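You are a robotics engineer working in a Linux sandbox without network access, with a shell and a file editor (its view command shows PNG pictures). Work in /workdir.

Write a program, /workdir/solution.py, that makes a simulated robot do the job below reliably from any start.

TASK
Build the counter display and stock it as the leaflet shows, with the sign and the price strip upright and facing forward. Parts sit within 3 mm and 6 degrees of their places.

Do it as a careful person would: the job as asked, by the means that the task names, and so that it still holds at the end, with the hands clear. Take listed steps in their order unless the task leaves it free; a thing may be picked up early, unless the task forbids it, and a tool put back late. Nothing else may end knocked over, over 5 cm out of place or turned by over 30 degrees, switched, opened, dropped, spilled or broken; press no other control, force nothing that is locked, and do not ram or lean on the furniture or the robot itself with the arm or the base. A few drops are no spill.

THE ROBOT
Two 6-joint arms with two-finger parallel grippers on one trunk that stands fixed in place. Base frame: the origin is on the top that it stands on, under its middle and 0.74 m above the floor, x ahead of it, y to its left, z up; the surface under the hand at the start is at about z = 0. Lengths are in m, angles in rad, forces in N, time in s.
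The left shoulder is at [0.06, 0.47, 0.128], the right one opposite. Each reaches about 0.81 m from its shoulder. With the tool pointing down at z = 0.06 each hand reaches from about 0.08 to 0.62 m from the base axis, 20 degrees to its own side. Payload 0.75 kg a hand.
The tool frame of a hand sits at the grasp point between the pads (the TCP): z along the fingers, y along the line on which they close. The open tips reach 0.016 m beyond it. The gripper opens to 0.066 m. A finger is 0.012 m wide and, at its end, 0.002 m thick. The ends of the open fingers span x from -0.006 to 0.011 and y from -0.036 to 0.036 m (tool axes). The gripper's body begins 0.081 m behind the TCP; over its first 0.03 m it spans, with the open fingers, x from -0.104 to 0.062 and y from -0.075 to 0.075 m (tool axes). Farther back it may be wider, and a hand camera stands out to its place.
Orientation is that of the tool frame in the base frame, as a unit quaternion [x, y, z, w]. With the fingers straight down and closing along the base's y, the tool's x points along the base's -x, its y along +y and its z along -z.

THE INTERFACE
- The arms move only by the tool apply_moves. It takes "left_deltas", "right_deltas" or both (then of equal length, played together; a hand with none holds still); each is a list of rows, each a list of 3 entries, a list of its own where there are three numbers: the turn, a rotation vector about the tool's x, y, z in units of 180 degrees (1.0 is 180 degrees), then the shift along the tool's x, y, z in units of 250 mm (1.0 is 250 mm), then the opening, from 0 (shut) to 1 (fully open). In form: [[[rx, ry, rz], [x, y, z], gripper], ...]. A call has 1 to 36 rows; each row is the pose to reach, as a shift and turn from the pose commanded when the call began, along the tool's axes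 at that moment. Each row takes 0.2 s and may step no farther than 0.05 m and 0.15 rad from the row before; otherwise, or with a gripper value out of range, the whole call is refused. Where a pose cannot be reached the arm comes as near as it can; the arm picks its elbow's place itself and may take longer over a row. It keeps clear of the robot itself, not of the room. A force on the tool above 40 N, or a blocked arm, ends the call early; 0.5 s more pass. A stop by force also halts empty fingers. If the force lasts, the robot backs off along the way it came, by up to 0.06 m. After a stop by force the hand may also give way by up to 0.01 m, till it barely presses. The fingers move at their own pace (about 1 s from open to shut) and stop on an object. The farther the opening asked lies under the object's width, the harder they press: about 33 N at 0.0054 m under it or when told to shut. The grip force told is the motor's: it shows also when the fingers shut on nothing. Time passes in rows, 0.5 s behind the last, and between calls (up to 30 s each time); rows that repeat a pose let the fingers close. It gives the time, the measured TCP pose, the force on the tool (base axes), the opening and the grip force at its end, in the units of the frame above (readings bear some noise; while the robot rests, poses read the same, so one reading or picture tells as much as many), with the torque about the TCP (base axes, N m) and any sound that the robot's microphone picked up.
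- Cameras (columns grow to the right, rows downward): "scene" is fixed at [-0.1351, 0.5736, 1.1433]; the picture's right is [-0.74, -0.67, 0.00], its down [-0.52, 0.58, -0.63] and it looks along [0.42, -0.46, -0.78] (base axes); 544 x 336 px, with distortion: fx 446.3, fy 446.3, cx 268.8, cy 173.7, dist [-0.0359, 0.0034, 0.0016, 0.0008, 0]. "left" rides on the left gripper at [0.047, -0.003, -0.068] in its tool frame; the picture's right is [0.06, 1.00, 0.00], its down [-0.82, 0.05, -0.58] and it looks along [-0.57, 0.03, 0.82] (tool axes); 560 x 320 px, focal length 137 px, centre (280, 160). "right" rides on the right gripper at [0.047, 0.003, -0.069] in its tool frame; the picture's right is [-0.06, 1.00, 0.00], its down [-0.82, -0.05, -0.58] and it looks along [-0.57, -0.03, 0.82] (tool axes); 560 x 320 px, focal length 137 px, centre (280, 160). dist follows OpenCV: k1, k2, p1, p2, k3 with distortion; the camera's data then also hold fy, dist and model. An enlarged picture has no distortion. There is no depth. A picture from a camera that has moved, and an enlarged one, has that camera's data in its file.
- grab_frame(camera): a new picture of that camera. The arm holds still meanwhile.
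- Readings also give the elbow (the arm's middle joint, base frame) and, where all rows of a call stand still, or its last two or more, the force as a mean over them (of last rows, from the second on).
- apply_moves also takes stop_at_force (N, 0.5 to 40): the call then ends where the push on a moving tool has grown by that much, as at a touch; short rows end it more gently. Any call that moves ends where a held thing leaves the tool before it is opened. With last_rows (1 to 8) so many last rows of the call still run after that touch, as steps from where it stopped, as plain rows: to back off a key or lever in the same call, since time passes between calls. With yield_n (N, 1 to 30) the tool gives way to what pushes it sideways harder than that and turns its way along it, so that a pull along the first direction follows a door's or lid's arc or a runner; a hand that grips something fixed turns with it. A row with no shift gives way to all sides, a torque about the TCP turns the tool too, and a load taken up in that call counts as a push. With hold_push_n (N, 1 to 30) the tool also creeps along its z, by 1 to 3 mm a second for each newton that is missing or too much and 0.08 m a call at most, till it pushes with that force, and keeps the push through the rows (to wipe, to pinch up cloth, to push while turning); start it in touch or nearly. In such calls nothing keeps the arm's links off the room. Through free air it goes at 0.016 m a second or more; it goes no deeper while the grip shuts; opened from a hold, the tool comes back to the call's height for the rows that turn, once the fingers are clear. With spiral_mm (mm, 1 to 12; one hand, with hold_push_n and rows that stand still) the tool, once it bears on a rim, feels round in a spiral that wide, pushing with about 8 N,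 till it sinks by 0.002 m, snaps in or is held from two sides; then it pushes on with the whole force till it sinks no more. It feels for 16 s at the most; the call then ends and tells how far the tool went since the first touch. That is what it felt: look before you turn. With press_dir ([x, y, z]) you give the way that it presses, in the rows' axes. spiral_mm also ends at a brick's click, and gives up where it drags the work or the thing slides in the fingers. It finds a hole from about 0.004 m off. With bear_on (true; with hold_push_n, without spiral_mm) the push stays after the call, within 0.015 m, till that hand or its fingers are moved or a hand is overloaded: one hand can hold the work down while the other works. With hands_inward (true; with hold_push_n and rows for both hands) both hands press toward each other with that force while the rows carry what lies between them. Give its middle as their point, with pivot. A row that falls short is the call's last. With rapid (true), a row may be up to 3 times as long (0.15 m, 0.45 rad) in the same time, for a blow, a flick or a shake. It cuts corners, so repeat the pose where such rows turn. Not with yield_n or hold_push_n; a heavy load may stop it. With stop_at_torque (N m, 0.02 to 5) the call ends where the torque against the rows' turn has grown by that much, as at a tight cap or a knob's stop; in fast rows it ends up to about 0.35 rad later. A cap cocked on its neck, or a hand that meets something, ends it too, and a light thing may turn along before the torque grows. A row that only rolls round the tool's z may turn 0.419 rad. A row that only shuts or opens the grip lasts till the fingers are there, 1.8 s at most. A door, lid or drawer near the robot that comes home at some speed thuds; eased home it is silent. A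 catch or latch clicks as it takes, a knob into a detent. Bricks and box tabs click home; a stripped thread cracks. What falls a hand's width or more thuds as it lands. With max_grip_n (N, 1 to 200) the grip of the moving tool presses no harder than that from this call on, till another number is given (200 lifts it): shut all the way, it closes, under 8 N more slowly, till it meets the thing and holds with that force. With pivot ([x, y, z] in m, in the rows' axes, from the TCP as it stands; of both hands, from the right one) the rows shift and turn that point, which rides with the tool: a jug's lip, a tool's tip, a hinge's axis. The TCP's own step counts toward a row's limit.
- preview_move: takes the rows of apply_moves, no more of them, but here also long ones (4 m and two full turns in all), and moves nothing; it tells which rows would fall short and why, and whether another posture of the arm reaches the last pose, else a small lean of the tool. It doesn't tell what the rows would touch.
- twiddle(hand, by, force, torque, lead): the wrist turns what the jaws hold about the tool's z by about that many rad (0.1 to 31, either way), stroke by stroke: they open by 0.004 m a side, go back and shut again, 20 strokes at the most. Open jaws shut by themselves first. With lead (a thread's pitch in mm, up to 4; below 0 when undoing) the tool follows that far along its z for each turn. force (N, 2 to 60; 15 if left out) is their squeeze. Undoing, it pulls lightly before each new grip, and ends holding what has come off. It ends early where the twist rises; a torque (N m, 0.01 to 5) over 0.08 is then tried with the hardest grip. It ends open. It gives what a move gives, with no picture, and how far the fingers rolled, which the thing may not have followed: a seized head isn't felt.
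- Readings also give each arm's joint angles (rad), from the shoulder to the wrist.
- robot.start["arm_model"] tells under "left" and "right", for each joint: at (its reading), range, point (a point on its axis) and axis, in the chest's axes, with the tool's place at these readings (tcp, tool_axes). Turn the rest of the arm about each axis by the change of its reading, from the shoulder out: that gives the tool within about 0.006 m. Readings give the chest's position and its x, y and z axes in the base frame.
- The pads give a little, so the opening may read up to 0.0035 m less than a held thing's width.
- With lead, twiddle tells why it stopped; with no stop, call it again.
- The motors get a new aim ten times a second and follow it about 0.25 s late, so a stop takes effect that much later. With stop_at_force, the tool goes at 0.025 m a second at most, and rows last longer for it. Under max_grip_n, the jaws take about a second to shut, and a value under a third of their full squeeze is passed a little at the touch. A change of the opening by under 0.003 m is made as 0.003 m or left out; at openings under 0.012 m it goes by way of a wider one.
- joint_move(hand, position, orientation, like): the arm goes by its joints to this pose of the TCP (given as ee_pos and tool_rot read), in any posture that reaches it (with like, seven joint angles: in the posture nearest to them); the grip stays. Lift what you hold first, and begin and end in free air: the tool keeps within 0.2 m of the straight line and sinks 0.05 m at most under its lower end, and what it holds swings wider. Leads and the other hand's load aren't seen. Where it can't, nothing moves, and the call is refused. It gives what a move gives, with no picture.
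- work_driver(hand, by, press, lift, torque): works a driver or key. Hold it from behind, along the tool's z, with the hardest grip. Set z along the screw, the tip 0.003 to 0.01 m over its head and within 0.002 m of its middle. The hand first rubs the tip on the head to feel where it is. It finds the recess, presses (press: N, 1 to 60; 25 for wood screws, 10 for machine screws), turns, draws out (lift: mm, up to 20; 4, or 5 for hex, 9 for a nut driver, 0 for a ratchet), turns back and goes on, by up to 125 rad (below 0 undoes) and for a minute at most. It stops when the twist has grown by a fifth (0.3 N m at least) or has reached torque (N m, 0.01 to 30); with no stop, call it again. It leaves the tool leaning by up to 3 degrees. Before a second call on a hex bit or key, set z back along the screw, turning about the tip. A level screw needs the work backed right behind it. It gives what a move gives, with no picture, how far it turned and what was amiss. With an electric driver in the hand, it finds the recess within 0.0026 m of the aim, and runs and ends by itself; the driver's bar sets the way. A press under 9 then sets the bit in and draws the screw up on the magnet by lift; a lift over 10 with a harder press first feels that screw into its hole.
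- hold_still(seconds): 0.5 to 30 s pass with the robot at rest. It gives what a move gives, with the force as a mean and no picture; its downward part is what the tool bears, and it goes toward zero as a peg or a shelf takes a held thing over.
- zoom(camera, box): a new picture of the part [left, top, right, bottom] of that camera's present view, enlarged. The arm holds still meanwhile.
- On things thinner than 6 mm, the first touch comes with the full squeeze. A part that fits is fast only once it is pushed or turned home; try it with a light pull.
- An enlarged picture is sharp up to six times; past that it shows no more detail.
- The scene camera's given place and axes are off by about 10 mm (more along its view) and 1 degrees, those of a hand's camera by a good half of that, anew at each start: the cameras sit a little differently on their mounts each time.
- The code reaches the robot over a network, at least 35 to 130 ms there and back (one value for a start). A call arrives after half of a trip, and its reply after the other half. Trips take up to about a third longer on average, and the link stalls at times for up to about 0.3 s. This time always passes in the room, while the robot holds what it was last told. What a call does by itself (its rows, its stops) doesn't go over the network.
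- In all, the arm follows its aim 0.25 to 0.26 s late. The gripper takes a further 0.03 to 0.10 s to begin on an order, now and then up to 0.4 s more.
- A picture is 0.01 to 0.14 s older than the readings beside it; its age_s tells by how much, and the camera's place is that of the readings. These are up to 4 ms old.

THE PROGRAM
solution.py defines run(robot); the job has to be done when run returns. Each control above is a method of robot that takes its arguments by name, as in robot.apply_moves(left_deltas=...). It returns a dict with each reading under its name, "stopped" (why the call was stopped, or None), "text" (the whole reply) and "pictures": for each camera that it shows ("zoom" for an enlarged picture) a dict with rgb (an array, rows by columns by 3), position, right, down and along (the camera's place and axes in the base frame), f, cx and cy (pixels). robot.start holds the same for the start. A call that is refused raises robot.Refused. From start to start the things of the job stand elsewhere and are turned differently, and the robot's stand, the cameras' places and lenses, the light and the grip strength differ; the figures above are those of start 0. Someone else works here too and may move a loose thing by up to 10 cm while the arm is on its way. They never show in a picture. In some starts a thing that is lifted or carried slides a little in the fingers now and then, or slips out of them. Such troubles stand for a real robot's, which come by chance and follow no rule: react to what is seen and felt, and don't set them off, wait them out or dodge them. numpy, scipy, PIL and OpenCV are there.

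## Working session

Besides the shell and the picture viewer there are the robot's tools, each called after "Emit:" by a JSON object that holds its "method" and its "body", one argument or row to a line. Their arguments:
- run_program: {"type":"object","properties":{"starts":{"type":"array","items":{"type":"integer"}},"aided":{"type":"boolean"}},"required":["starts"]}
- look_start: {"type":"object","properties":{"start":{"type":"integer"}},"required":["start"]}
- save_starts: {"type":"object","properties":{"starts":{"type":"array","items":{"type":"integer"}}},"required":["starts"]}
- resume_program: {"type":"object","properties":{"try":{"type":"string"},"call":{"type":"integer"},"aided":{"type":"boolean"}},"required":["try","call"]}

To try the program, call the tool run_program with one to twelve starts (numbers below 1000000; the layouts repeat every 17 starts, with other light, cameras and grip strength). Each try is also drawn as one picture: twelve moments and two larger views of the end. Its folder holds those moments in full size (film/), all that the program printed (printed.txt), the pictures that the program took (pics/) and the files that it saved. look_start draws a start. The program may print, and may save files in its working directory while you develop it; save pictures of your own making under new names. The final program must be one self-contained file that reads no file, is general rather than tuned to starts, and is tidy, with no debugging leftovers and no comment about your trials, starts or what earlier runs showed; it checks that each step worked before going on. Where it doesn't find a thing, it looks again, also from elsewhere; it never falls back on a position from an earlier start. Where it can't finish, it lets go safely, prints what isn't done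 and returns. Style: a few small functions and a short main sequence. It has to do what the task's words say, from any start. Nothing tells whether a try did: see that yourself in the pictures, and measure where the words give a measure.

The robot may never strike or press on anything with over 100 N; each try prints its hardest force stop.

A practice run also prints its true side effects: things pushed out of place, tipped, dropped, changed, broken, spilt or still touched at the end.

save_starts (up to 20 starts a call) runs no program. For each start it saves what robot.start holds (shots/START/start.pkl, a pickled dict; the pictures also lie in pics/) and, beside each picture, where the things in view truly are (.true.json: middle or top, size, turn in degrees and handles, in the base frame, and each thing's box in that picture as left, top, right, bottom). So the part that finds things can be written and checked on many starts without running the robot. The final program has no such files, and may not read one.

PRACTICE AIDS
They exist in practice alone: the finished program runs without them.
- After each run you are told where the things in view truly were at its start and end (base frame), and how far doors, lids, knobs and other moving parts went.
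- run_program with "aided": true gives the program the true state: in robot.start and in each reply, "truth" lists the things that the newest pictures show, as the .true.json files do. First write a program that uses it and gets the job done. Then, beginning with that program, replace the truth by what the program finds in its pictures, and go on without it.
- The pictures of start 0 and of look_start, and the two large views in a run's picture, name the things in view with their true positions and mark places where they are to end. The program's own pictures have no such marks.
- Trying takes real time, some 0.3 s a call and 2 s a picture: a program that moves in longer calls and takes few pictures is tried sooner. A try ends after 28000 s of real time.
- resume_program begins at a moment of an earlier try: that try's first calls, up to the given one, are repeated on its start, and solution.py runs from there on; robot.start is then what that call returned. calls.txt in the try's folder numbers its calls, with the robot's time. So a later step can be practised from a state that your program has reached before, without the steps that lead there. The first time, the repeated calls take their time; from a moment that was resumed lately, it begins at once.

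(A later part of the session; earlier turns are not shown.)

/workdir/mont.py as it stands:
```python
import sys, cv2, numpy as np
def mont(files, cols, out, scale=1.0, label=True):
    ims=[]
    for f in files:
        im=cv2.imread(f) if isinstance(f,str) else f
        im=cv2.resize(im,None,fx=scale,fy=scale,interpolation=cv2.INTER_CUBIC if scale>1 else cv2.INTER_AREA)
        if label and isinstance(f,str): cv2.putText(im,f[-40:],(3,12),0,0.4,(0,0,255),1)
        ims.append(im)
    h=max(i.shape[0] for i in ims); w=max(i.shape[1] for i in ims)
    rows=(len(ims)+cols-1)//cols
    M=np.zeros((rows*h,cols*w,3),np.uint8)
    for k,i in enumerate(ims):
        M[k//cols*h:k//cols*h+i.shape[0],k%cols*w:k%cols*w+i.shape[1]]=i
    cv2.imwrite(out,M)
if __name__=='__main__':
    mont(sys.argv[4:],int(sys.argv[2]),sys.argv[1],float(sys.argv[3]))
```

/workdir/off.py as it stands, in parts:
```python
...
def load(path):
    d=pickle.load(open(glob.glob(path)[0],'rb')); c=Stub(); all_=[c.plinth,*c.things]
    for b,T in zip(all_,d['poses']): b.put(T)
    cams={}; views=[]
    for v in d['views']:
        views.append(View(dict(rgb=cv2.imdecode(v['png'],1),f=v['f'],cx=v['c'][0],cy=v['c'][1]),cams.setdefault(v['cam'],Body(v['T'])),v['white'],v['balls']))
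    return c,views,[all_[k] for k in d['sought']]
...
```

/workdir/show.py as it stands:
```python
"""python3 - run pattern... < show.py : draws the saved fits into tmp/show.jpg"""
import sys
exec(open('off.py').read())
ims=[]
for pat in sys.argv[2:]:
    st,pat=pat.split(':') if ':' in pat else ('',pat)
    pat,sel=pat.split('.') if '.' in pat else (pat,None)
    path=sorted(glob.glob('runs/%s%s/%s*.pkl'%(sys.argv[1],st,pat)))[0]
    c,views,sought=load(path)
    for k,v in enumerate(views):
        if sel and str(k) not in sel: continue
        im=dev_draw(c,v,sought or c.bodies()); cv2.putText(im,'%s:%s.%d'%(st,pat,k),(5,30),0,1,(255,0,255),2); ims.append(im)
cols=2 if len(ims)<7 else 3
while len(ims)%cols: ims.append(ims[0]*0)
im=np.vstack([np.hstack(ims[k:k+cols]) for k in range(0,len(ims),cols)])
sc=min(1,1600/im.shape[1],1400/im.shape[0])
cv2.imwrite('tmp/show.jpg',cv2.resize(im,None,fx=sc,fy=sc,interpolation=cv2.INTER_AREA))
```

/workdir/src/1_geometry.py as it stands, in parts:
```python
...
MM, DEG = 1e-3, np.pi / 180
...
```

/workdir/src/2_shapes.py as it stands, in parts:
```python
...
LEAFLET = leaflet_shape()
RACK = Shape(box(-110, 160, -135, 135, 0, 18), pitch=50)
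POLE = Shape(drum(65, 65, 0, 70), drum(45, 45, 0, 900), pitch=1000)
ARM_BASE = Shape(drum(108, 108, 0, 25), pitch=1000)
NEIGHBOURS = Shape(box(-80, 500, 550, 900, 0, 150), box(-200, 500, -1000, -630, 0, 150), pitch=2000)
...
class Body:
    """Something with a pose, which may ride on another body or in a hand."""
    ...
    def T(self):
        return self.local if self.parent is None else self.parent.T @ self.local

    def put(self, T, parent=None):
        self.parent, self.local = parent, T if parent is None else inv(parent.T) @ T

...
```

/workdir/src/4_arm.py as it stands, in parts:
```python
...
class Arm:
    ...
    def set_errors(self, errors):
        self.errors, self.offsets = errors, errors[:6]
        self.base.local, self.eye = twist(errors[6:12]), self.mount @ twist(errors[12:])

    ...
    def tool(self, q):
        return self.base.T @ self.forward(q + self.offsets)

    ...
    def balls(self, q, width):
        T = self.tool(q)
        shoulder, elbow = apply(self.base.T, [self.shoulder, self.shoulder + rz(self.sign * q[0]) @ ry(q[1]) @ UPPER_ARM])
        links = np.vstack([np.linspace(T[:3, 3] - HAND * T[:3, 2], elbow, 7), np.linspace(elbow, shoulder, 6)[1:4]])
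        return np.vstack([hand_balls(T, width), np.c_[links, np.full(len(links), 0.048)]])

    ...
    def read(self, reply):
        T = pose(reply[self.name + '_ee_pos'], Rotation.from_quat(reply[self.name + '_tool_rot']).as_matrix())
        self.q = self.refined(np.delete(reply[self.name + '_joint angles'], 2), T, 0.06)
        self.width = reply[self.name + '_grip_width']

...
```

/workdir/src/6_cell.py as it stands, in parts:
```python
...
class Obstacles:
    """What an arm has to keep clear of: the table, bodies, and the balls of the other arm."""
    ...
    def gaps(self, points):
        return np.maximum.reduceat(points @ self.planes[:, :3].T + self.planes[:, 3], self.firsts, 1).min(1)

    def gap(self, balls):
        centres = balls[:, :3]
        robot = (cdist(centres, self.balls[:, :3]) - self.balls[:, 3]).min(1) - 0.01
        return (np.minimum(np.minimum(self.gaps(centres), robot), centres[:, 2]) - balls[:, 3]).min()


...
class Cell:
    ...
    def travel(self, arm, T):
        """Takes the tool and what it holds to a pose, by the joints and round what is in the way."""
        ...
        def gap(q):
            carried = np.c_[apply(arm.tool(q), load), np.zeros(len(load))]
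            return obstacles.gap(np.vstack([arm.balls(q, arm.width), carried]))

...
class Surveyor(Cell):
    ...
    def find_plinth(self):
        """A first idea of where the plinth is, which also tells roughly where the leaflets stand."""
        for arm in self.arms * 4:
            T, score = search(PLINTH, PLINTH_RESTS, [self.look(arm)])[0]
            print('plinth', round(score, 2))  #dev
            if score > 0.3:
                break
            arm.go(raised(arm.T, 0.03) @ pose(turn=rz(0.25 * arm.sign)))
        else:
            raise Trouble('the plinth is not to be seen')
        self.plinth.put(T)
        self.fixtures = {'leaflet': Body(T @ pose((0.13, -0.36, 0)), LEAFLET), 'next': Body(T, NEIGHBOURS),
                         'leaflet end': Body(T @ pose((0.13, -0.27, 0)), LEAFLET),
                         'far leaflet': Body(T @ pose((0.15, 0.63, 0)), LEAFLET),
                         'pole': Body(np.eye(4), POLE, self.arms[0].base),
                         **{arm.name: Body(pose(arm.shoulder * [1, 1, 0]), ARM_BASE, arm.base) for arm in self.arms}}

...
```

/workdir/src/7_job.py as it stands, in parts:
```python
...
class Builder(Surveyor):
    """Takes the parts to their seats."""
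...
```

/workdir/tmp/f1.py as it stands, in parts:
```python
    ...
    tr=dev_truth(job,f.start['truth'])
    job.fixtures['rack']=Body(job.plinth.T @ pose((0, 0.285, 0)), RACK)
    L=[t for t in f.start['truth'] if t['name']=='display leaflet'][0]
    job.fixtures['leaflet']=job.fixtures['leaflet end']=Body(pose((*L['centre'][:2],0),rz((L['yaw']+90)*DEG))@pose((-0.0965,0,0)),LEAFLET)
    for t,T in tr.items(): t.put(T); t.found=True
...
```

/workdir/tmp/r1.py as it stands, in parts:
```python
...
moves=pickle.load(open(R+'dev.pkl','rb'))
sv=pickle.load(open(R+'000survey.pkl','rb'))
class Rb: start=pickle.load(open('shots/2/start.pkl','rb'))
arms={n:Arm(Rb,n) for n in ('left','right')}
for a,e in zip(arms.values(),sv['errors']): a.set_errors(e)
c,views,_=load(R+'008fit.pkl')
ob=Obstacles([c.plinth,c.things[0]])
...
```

View /workdir/tmp/show.jpg

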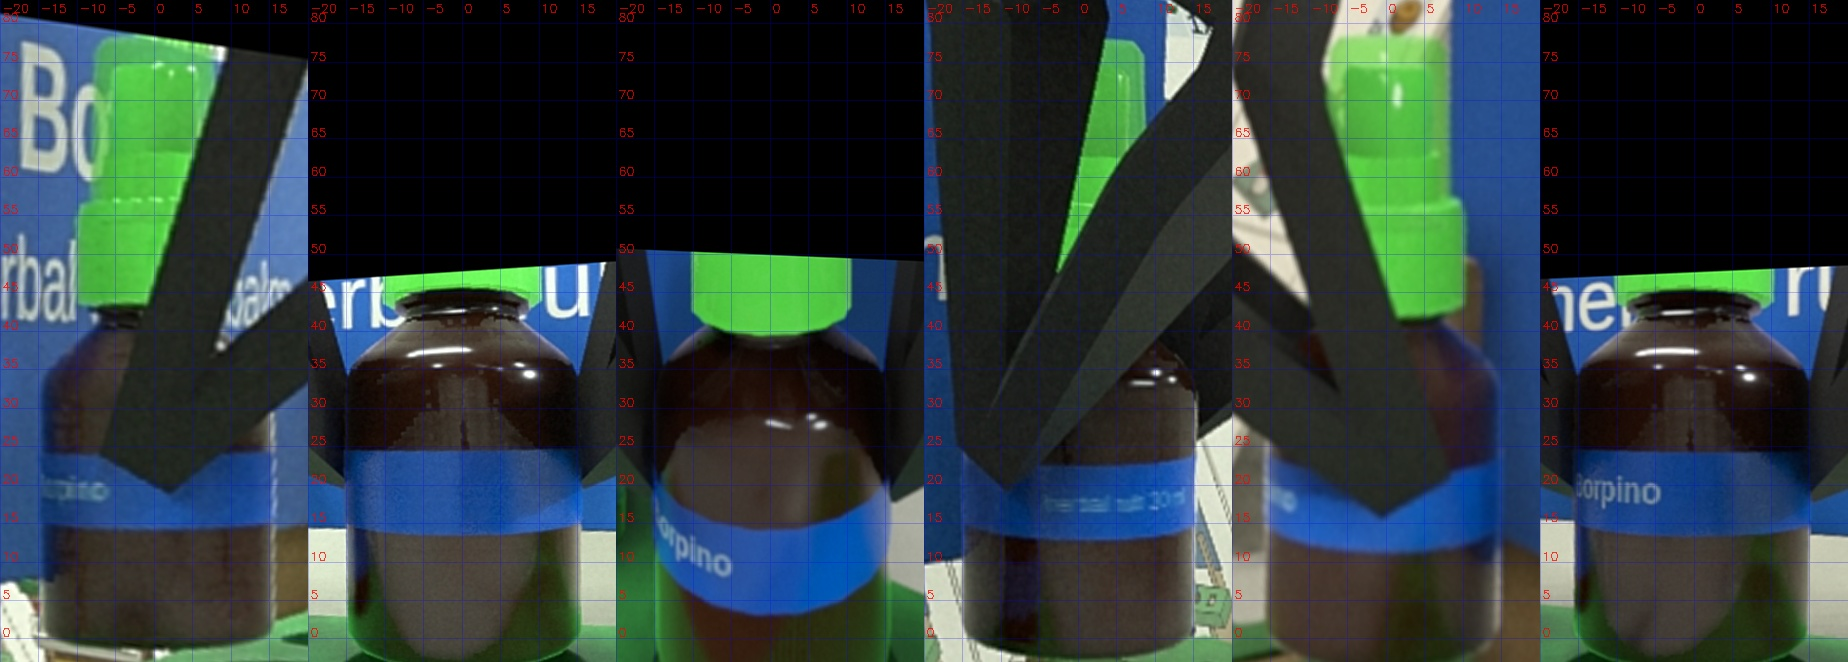

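```bash
cd /workdir && grep -n '#0[2-9]' runs/016_start3/log.txt | sed -n '14,24p'; grep -A1 'left 0.31\|pick look 0.85 .-0.3 4.6' runs/016_start3/log.txt; python3 - 016_start 2:012 0:036 9:044 < show.py
```

```text
438:1207       #033fit
442:1220       #034fit
446:1233       #035fit
449:1244       #036fit
452:1271       #037pick
454:1274       #038pick
457:1282       #039fit
459:1292       #040fit
461:1309       #041fit
465:1324       #042fit
469:1334       #043fit
1346 left 0.31 [0.6 -2.8 -1.4 | 0.4 0.4 0.8]
1346       #044fit
--
1362 pick look 0.85 [-0.3 4.6 0.0 | 0.0 -0.0 0.3]
1362       #045pick
```

View /workdir/tmp/show.jpg

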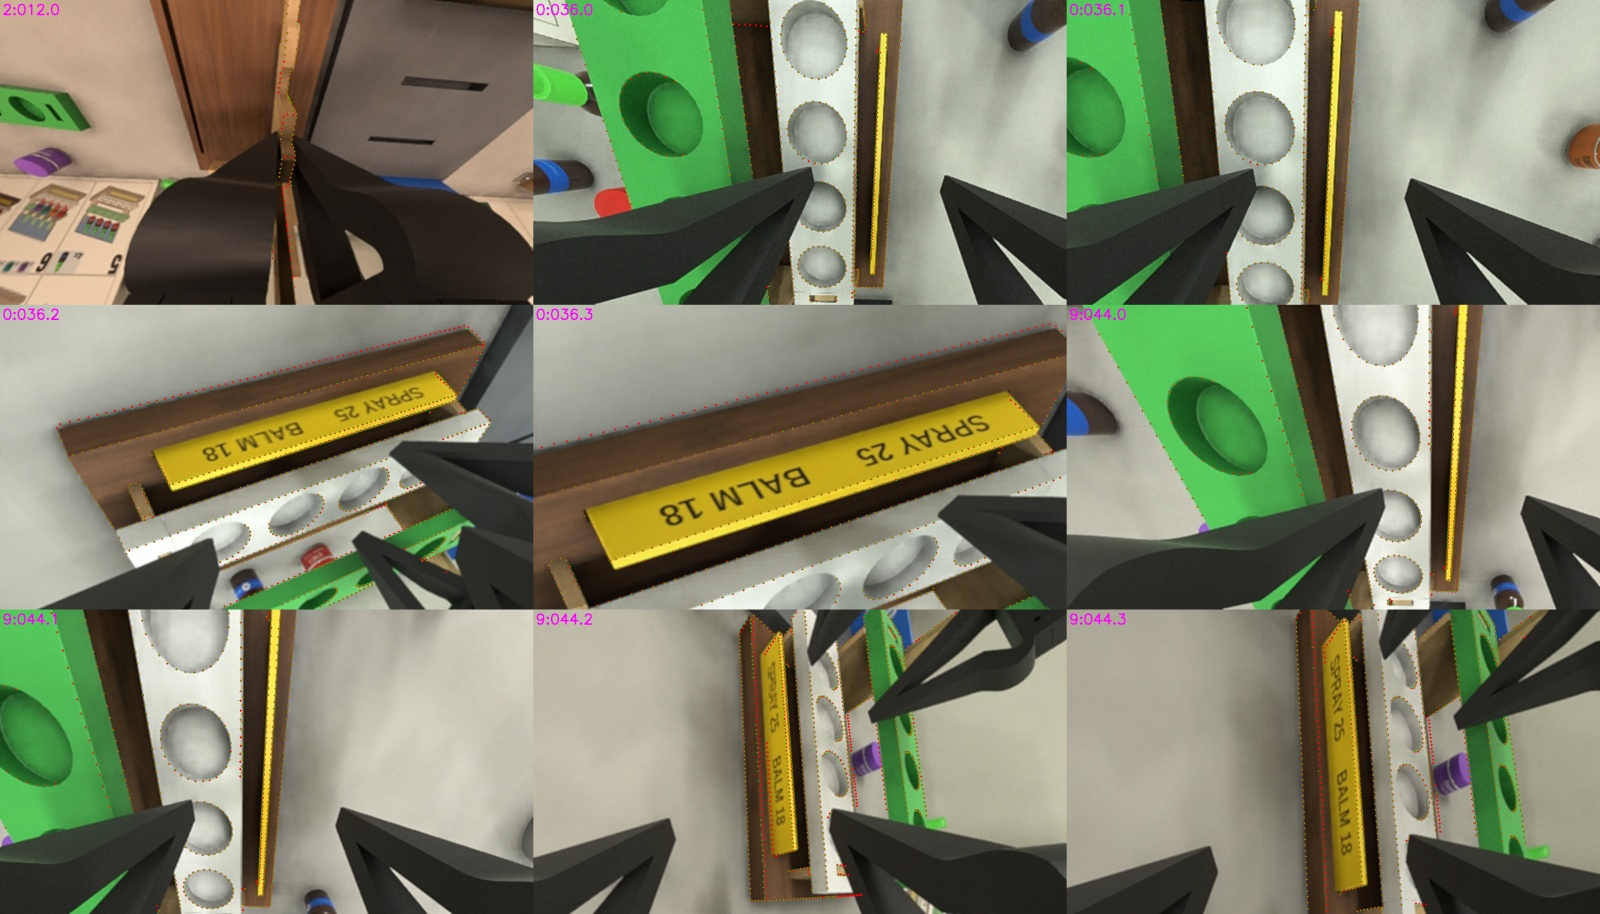

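```bash
cd /workdir && python3 - 016_start 3:043 3:044 3:045 3:046 < show.py
```

```text
(no output)
```

View /workdir/tmp/show.jpg

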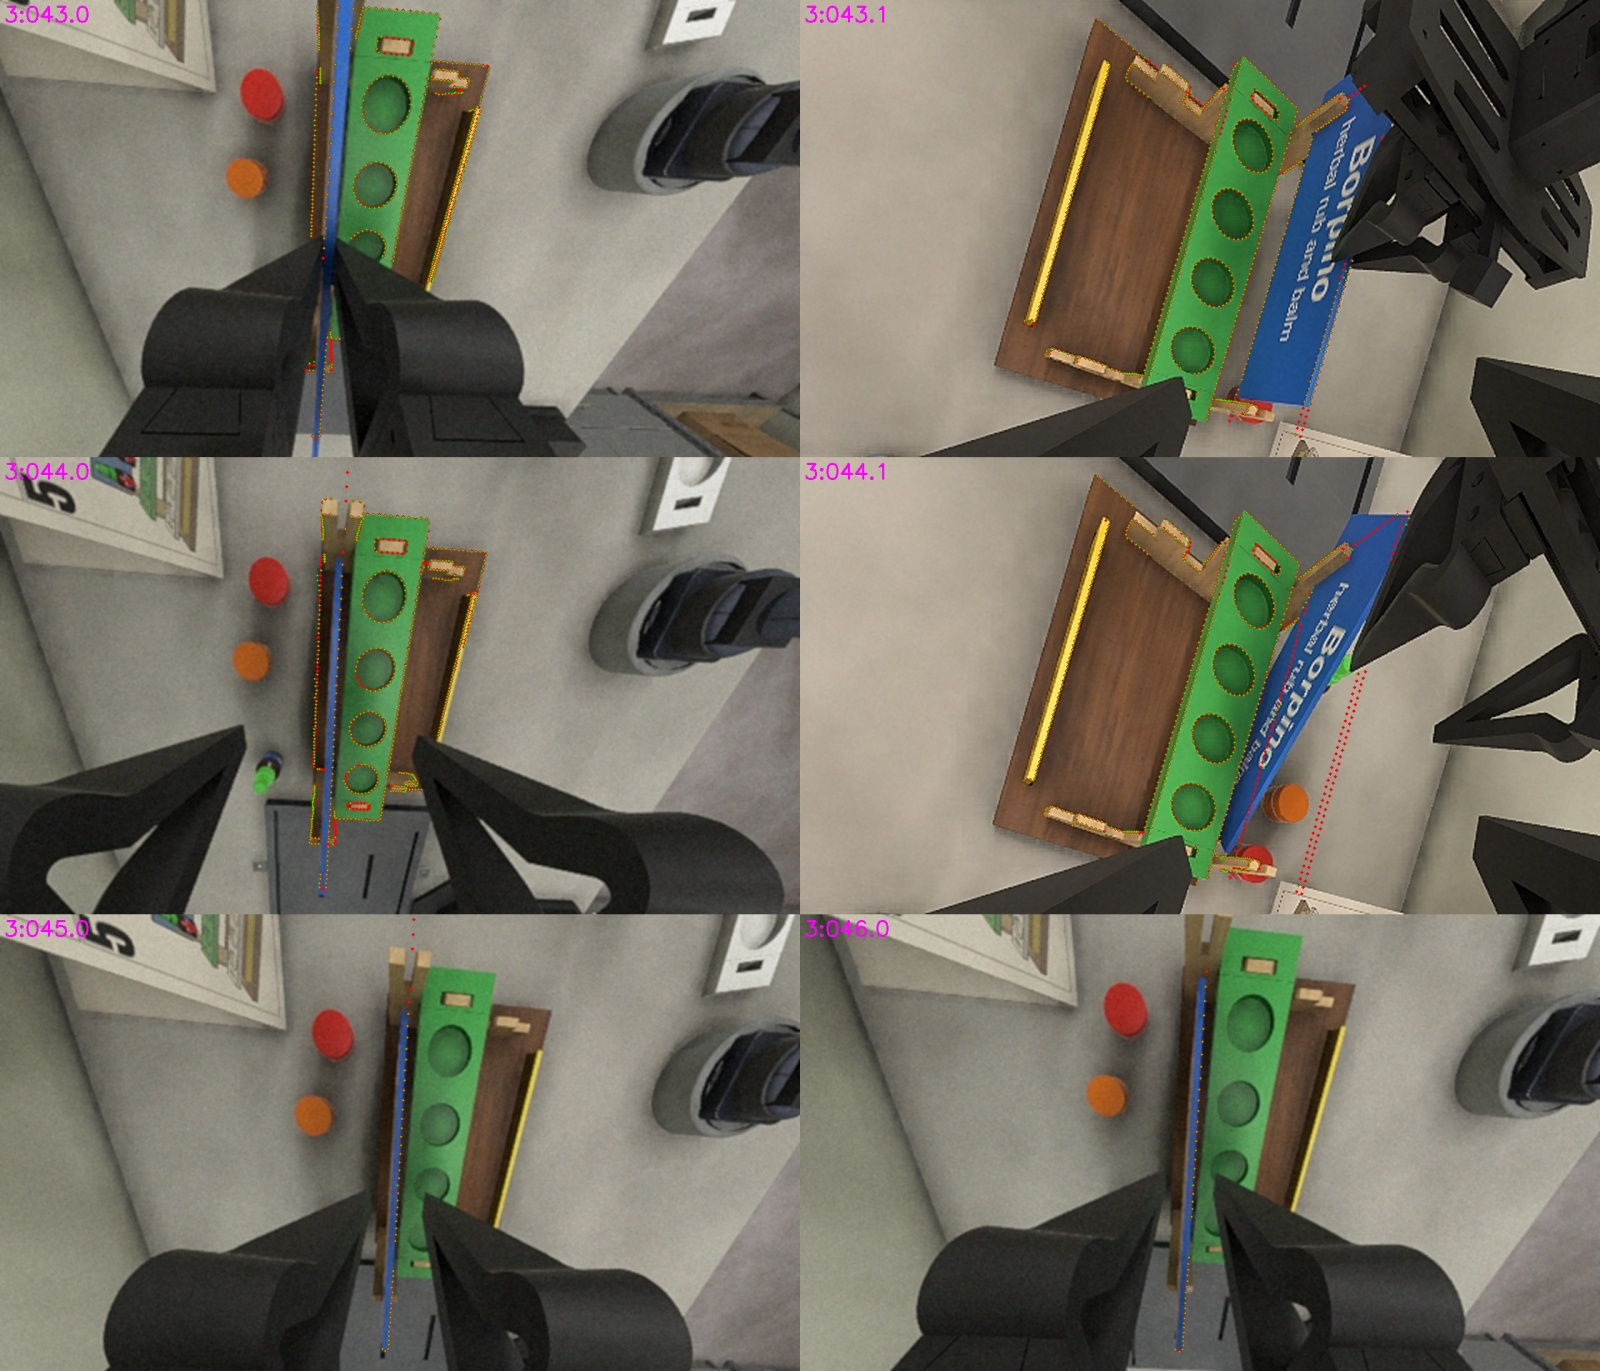

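```bash
cd /workdir && grep 'at sign' runs/016_start*/log.txt | head -40 | awk '{print $1,$5,$6,$7,$8}' | tr '\n' ' '; grep 'seek sign' runs/016_start3/log.txt | head -30; python3 - 016_start 3:037 3:038 3:039 3:040 3:041 < show.py
```

```text
runs/016_start0/log.txt: (array([0.126, 0.287, 0.046]), 'up runs/016_start0/log.txt: (array([0.125, 0.288, 0.045]), 'up runs/016_start0/log.txt: (array([0.126, 0.286, 0.045]), 'up runs/016_start0/log.txt:1062 0.287, 0.045]), 'up 1.00') runs/016_start0/log.txt:1189 0.287, 0.045]), 'up 1.00') runs/016_start0/log.txt:1299 0.287, 0.046]), 'up 1.00') runs/016_start11/log.txt: (array([0.132, 0.284, 0.047]), 'up runs/016_start13/log.txt: (array([0.128, 0.286, 0.047]), 'up runs/016_start2/log.txt: (array([0.126, 0.287, 0.046]), 'up runs/016_start2/log.txt: (array([0.098, 0.174, 0.046]), 'up runs/016_start2/log.txt: (array([0.169, 0.166, 0.046]), 'up runs/016_start2/log.txt: (array([0.174, 0.186, 0.046]), 'up runs/016_start2/log.txt: (array([0.174, 0.165, 0.046]), 'up runs/016_start2/log.txt:1095 0.162, 0.046]), 'up 1.00') runs/016_start2/log.txt:1217 FOUND    runs/016_start2/log.txt:1328 FOUND    runs/016_start2/log.txt:1477 0.175, 0.046]), 'up 1.00') runs/016_start2/log.txt:1549 FOUND    runs/016_start2/log.txt:1606 FOUND    runs/016_start3/log.txt: (array([0.126, 0.286, 0.046]), 'up runs/016_start3/log.txt: (array([0.126, 0.287, 0.046]), 'up runs/016_start3/log.txt: (array([0.126, 0.287, 0.046]), 'up runs/016_start3/log.txt: (array([0.126, 0.286, 0.046]), 'up runs/016_start3/log.txt: (array([0.125, 0.286, 0.046]), 'up runs/016_start3/log.txt:1033 0.266, 0.047]), 'up 1.00') runs/016_start3/log.txt:1540 FOUND    runs/016_start3/log.txt:1630 0.301, 0.046]), 'up 1.00') runs/016_start3/log.txt:1708 0.518, 0.045]), 'up 1.00') runs/016_start3/log.txt:1773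 FOUND    runs/016_start3/log.txt:1840 0.518, 0.046]), 'up 1.00') runs/016_start3/log.txt:1920 FOUND    runs/016_start3/log.txt:2004 0.001, -0.665, 0.044]), 'up runs/016_start3/log.txt:2078 -0.756, 0.043]), 'up 1.00') runs/016_start3/log.txt:2147 0.038, 0.005]), 'up -0.00') runs/016_start3/log.txt:2229 0.194, 0.026, -0.002]), 'up runs/016_start3/log.txt:2356 0.029, 0.007]), 'up 0.00') runs/016_start3/log.txt:2436 0.191, 0.034, -0.001]), 'up runs/016_start3/log.txt:2509 0.203, 0.034, -0.002]), 'up runs/016_start3/log.txt:2576 FOUND    runs/016_start9/log.txt: (array([0.135, 0.289, 0.047]), 'up  222    seek sign 0.2 0.51 [0.386 0.375 0.004]
 524    seek sign 0.18 0.54 [0.387 0.376 0.004]
 525    seek sign 0.15 0.37 [0.389 0.347 0.005]
 661    seek sign 0.28 0.47 [0.387 0.375 0.004]
 661    seek sign 0.25 0.38 [0.388 0.355 0.004]
 662    seek sign 0.19 0.12 [0.386 0.384 0.009]
 662    seek sign 0.18 0.14 [0.385 0.442 0.005]
 774    seek sign 0.19 0.69 [0.386 0.376 0.004]
 774    seek sign 0.17 0.56 [0.386 0.379 0.004]
 903    seek sign 0.26 0.51 [0.387 0.376 0.004]
 903    seek sign 0.25 0.34 [0.388 0.346 0.004]
 903    seek sign 0.19 0.16 [0.382 0.477 0.007]
 903    seek sign 0.18 0.31 [0.381 0.452 0.011]
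1026    seek sign 0.23 0.39 [0.387 0.354 0.005]
1026    seek sign 0.19 0.47 [0.386 0.376 0.005]
1616    seek sign 0.18 0.06 [0.334 0.388 0.004]
1617    seek sign 0.17 0.06 [0.336 0.408 0.004]
1700    seek sign 0.14 0.03 [0.306 0.604 0.004]
1700    seek sign 0.15 0.01 [0.31  0.6   0.002]
1830    seek sign 0.15 0.02 [0.311 0.604 0.004]
1995    seek sign 0.16 0.17 [ 0.312 -0.58   0.004]
1995    seek sign 0.16 0.01 [0.308 0.524 0.004]
2069    seek sign 0.15 0.25 [ 0.313 -0.669  0.004]
2069    seek sign 0.14 0.03 [0.308 0.608 0.004]
2139    seek sign 0.2 0.25 [0.494 0.109 0.007]
2139    seek sign 0.16 0.27 [0.477 0.082 0.005]
2220    seek sign 0.17 0.11 [0.5   0.092 0.001]
2347    seek sign 0.18 0.26 [0.503 0.102 0.007]
2428    seek sign 0.15 0.16 [ 0.499  0.104 -0.   ]
2499    seek sign 0.14 0.13 [ 0.494  0.082 -0.001]
```

View /workdir/tmp/show.jpg

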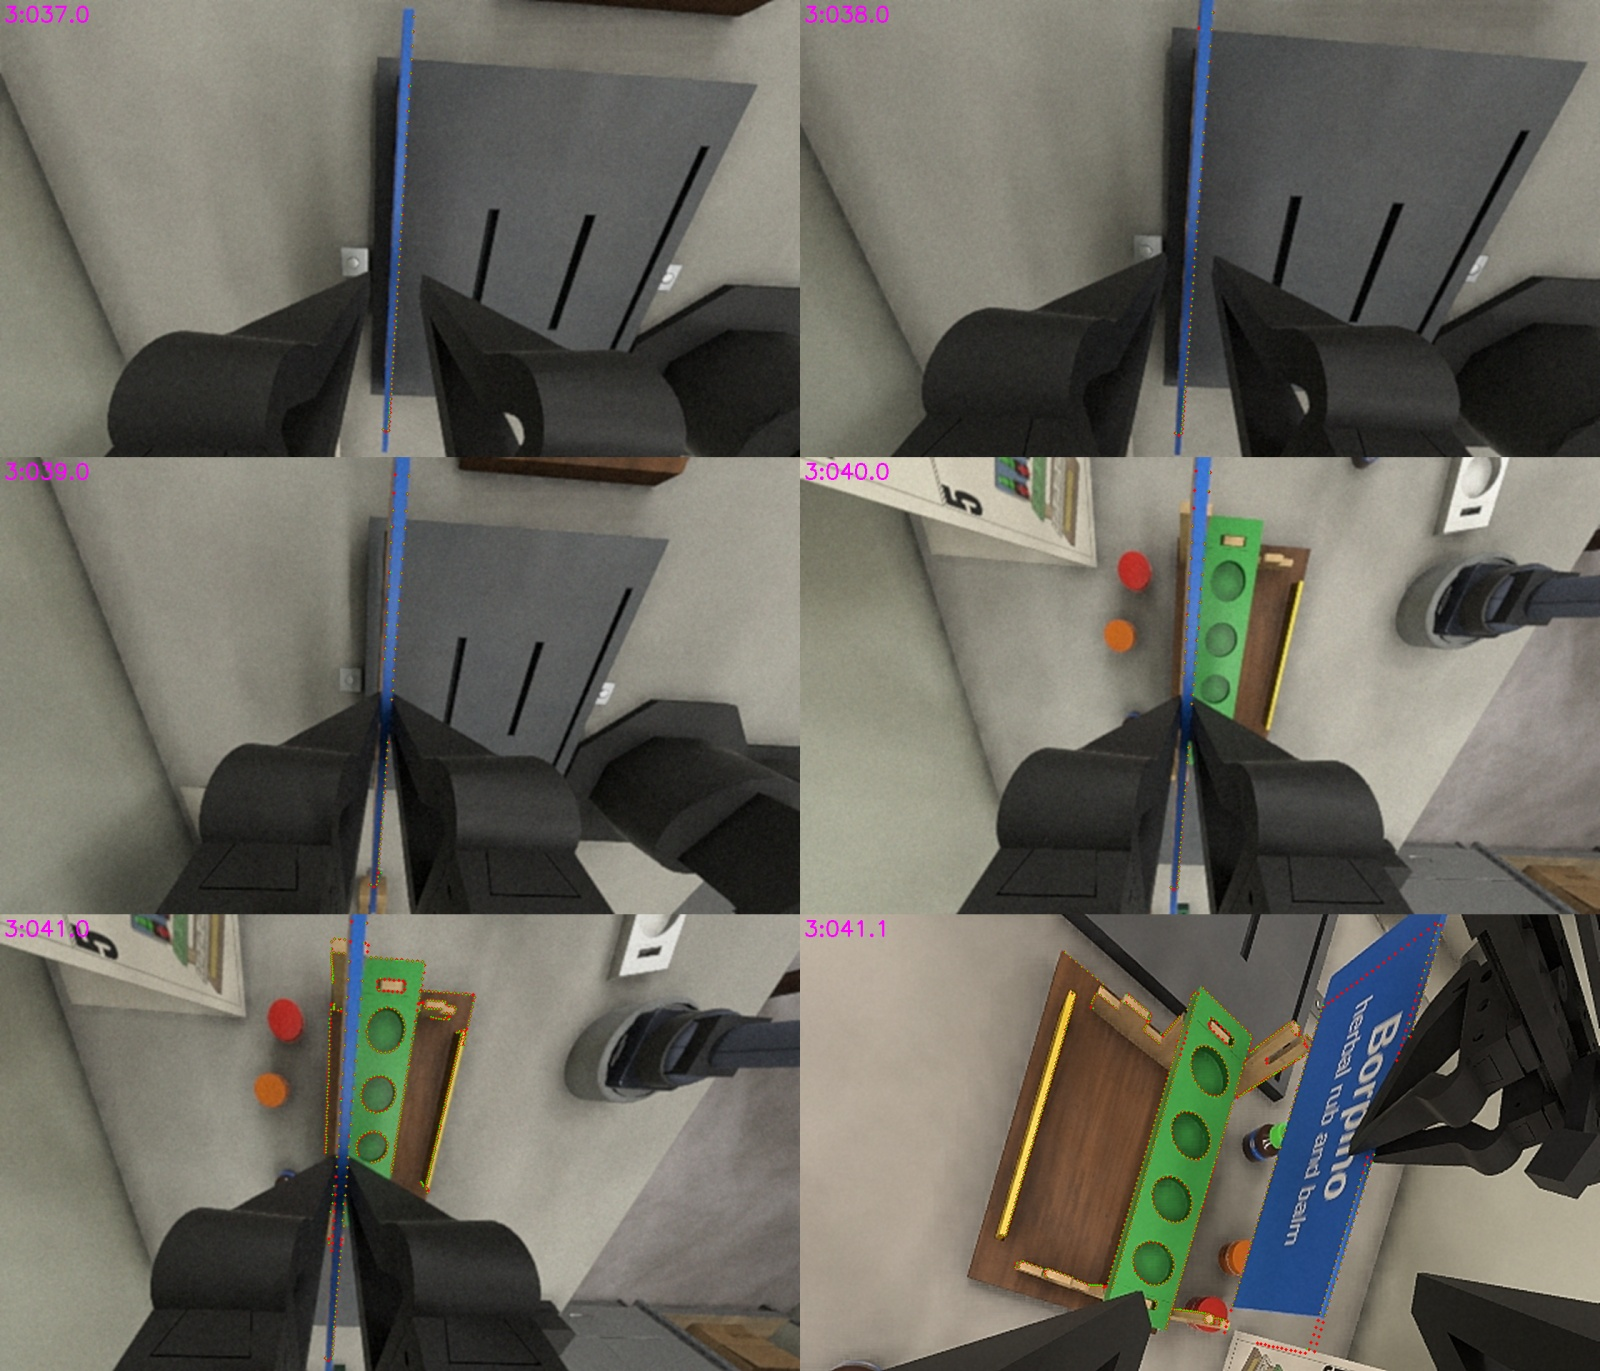

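```bash
cd /workdir && cat > tmp/r2.py <<'EOF'
exec(open('off.py').read())
def print(*a,**k): pass
R='runs/016_start2/'
moves=pickle.load(open(R+'dev.pkl','rb'))
sv=pickle.load(open(R+'000survey.pkl','rb'))
class Rb: start=pickle.load(open('shots/2/start.pkl','rb'))
job=Builder(Rb)
for a,e in zip(job.arms,sv['errors']): a.set_errors(e)
c,views,_=load(R+'008fit.pkl')
job.plinth.put(c.plinth.T); job.unseen=False
for t,u in zip(job.things,c.things): t.put(u.T)
d=pickle.load(open(R+'008fit.pkl','rb'))
shapes={'leaflet':LEAFLET,'leaflet end':LEAFLET,'far leaflet':LEAFLET,'next':NEIGHBOURS,'pole':POLE,'left':ARM_BASE,'right':ARM_BASE,'rack':RACK}
job.fixtures={k:Body(T,shapes[k]) for k,T in d['fixtures'].items()}
L,Rt=job.arms; Rt.q=moves[49]['q']; L.q=moves[48]['q']; L.width=Rt.width=0.066
ob=Obstacles([job.plinth,job.things[0]])
L.get_in_step=lambda:None
paths=[]; L.follow=lambda path: paths.append(path)
for seed in range(12):
    job.travel(L,L.tool(moves[50]['want'])); P=np.array([L.q]+paths[-1]+paths[-1][-1:]*3)
    t=np.arange(len(P))*0.2; tt=np.arange(0,t[-1],0.01); Q=np.stack([np.interp(tt,t,P[:,j]) for j in range(6)],1)
    g=[ob.gap(L.balls(q,0.066)) for q in Q[::2]]
    F=Q.copy()
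    for k in range(1,len(F)): F[k]=F[k-1]+(Q[k]-F[k-1])*0.01/0.2
    h=[ob.gap(L.balls(q,0.066)) for q in F[::2]]
    builtins.print(len(P),'plan min %.1f at %.1fs'%(min(g)/MM,np.argmin(g)*0.02),'lagged %.1f'%(min(h)/MM),'q1 max %.3f q3 min %.2f'%(P[:,0].max(),P[:,2].min()),(L.tool(P[3])-L.T)[:3,3])
EOF
python3 - < tmp/r2.py
```

```text
58 plan min -7.3 at 1.0s lagged -7.2 q1 max 1.322 q3 min 0.90 [0.016 0.024 0.014]
59 plan min -5.7 at 1.1s lagged -5.7 q1 max 1.322 q3 min 0.90 [0.012 0.018 0.016]
61 plan min -7.3 at 1.3s lagged -7.1 q1 max 1.322 q3 min 0.90 [0.013 0.021 0.009]
61 plan min -3.1 at 0.7s lagged -3.3 q1 max 1.322 q3 min 0.90 [0.016 0.029 0.032]
63 plan min -6.7 at 1.1s lagged -6.9 q1 max 1.322 q3 min 0.90 [0.015 0.023 0.016]
58 plan min -3.1 at 1.0s lagged -3.4 q1 max 1.322 q3 min 0.79 [0.017 0.019 0.044]
59 plan min -6.2 at 1.2s lagged -6.2 q1 max 1.322 q3 min 0.90 [0.013 0.021 0.017]
60 plan min -6.4 at 0.9s lagged -6.5 q1 max 1.322 q3 min 0.84 [0.018 0.026 0.018]
58 plan min -4.1 at 1.0s lagged -4.0 q1 max 1.322 q3 min 0.78 [0.012 0.022 0.032]
67 plan min 26.8 at 0.5s lagged 26.8 q1 max 1.322 q3 min 0.82 [-0.004 -0.     0.073]
58 plan min -7.2 at 1.2s lagged -7.2 q1 max 1.322 q3 min 0.90 [0.014 0.021 0.008]
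59 plan min -3.1 at 1.0s lagged -3.0 q1 max 1.322 q3 min 0.90 [0.015 0.028 0.024]
```

```bash
cd /workdir && sed -i '/^for seed/,$d' tmp/r2.py && cat >> tmp/r2.py <<'EOF'
B=L.balls(L.q,0.066)
for k,b in list(job.fixtures.items())+[(t.name,t) for t in job.things]:
    g=Obstacles([b]).gaps(B[:,:3])-B[:,3]
    if g.min()<0.04: builtins.print(k,g.min()/MM,g.argmin(),len(B))
builtins.print(job.fixtures['pole'].T[:3,3], L.base.T[:3,3], Rt.base.T[:3,3])
EOF
python3 - < tmp/r2.py
```

```text
right side 28.367651730167328 96 112
spray -10.308056100321393 98 112
[ 0.002 -0.018  0.001] [ 0.002 -0.018  0.001] [ 0.006 -0.02  -0.003]
```

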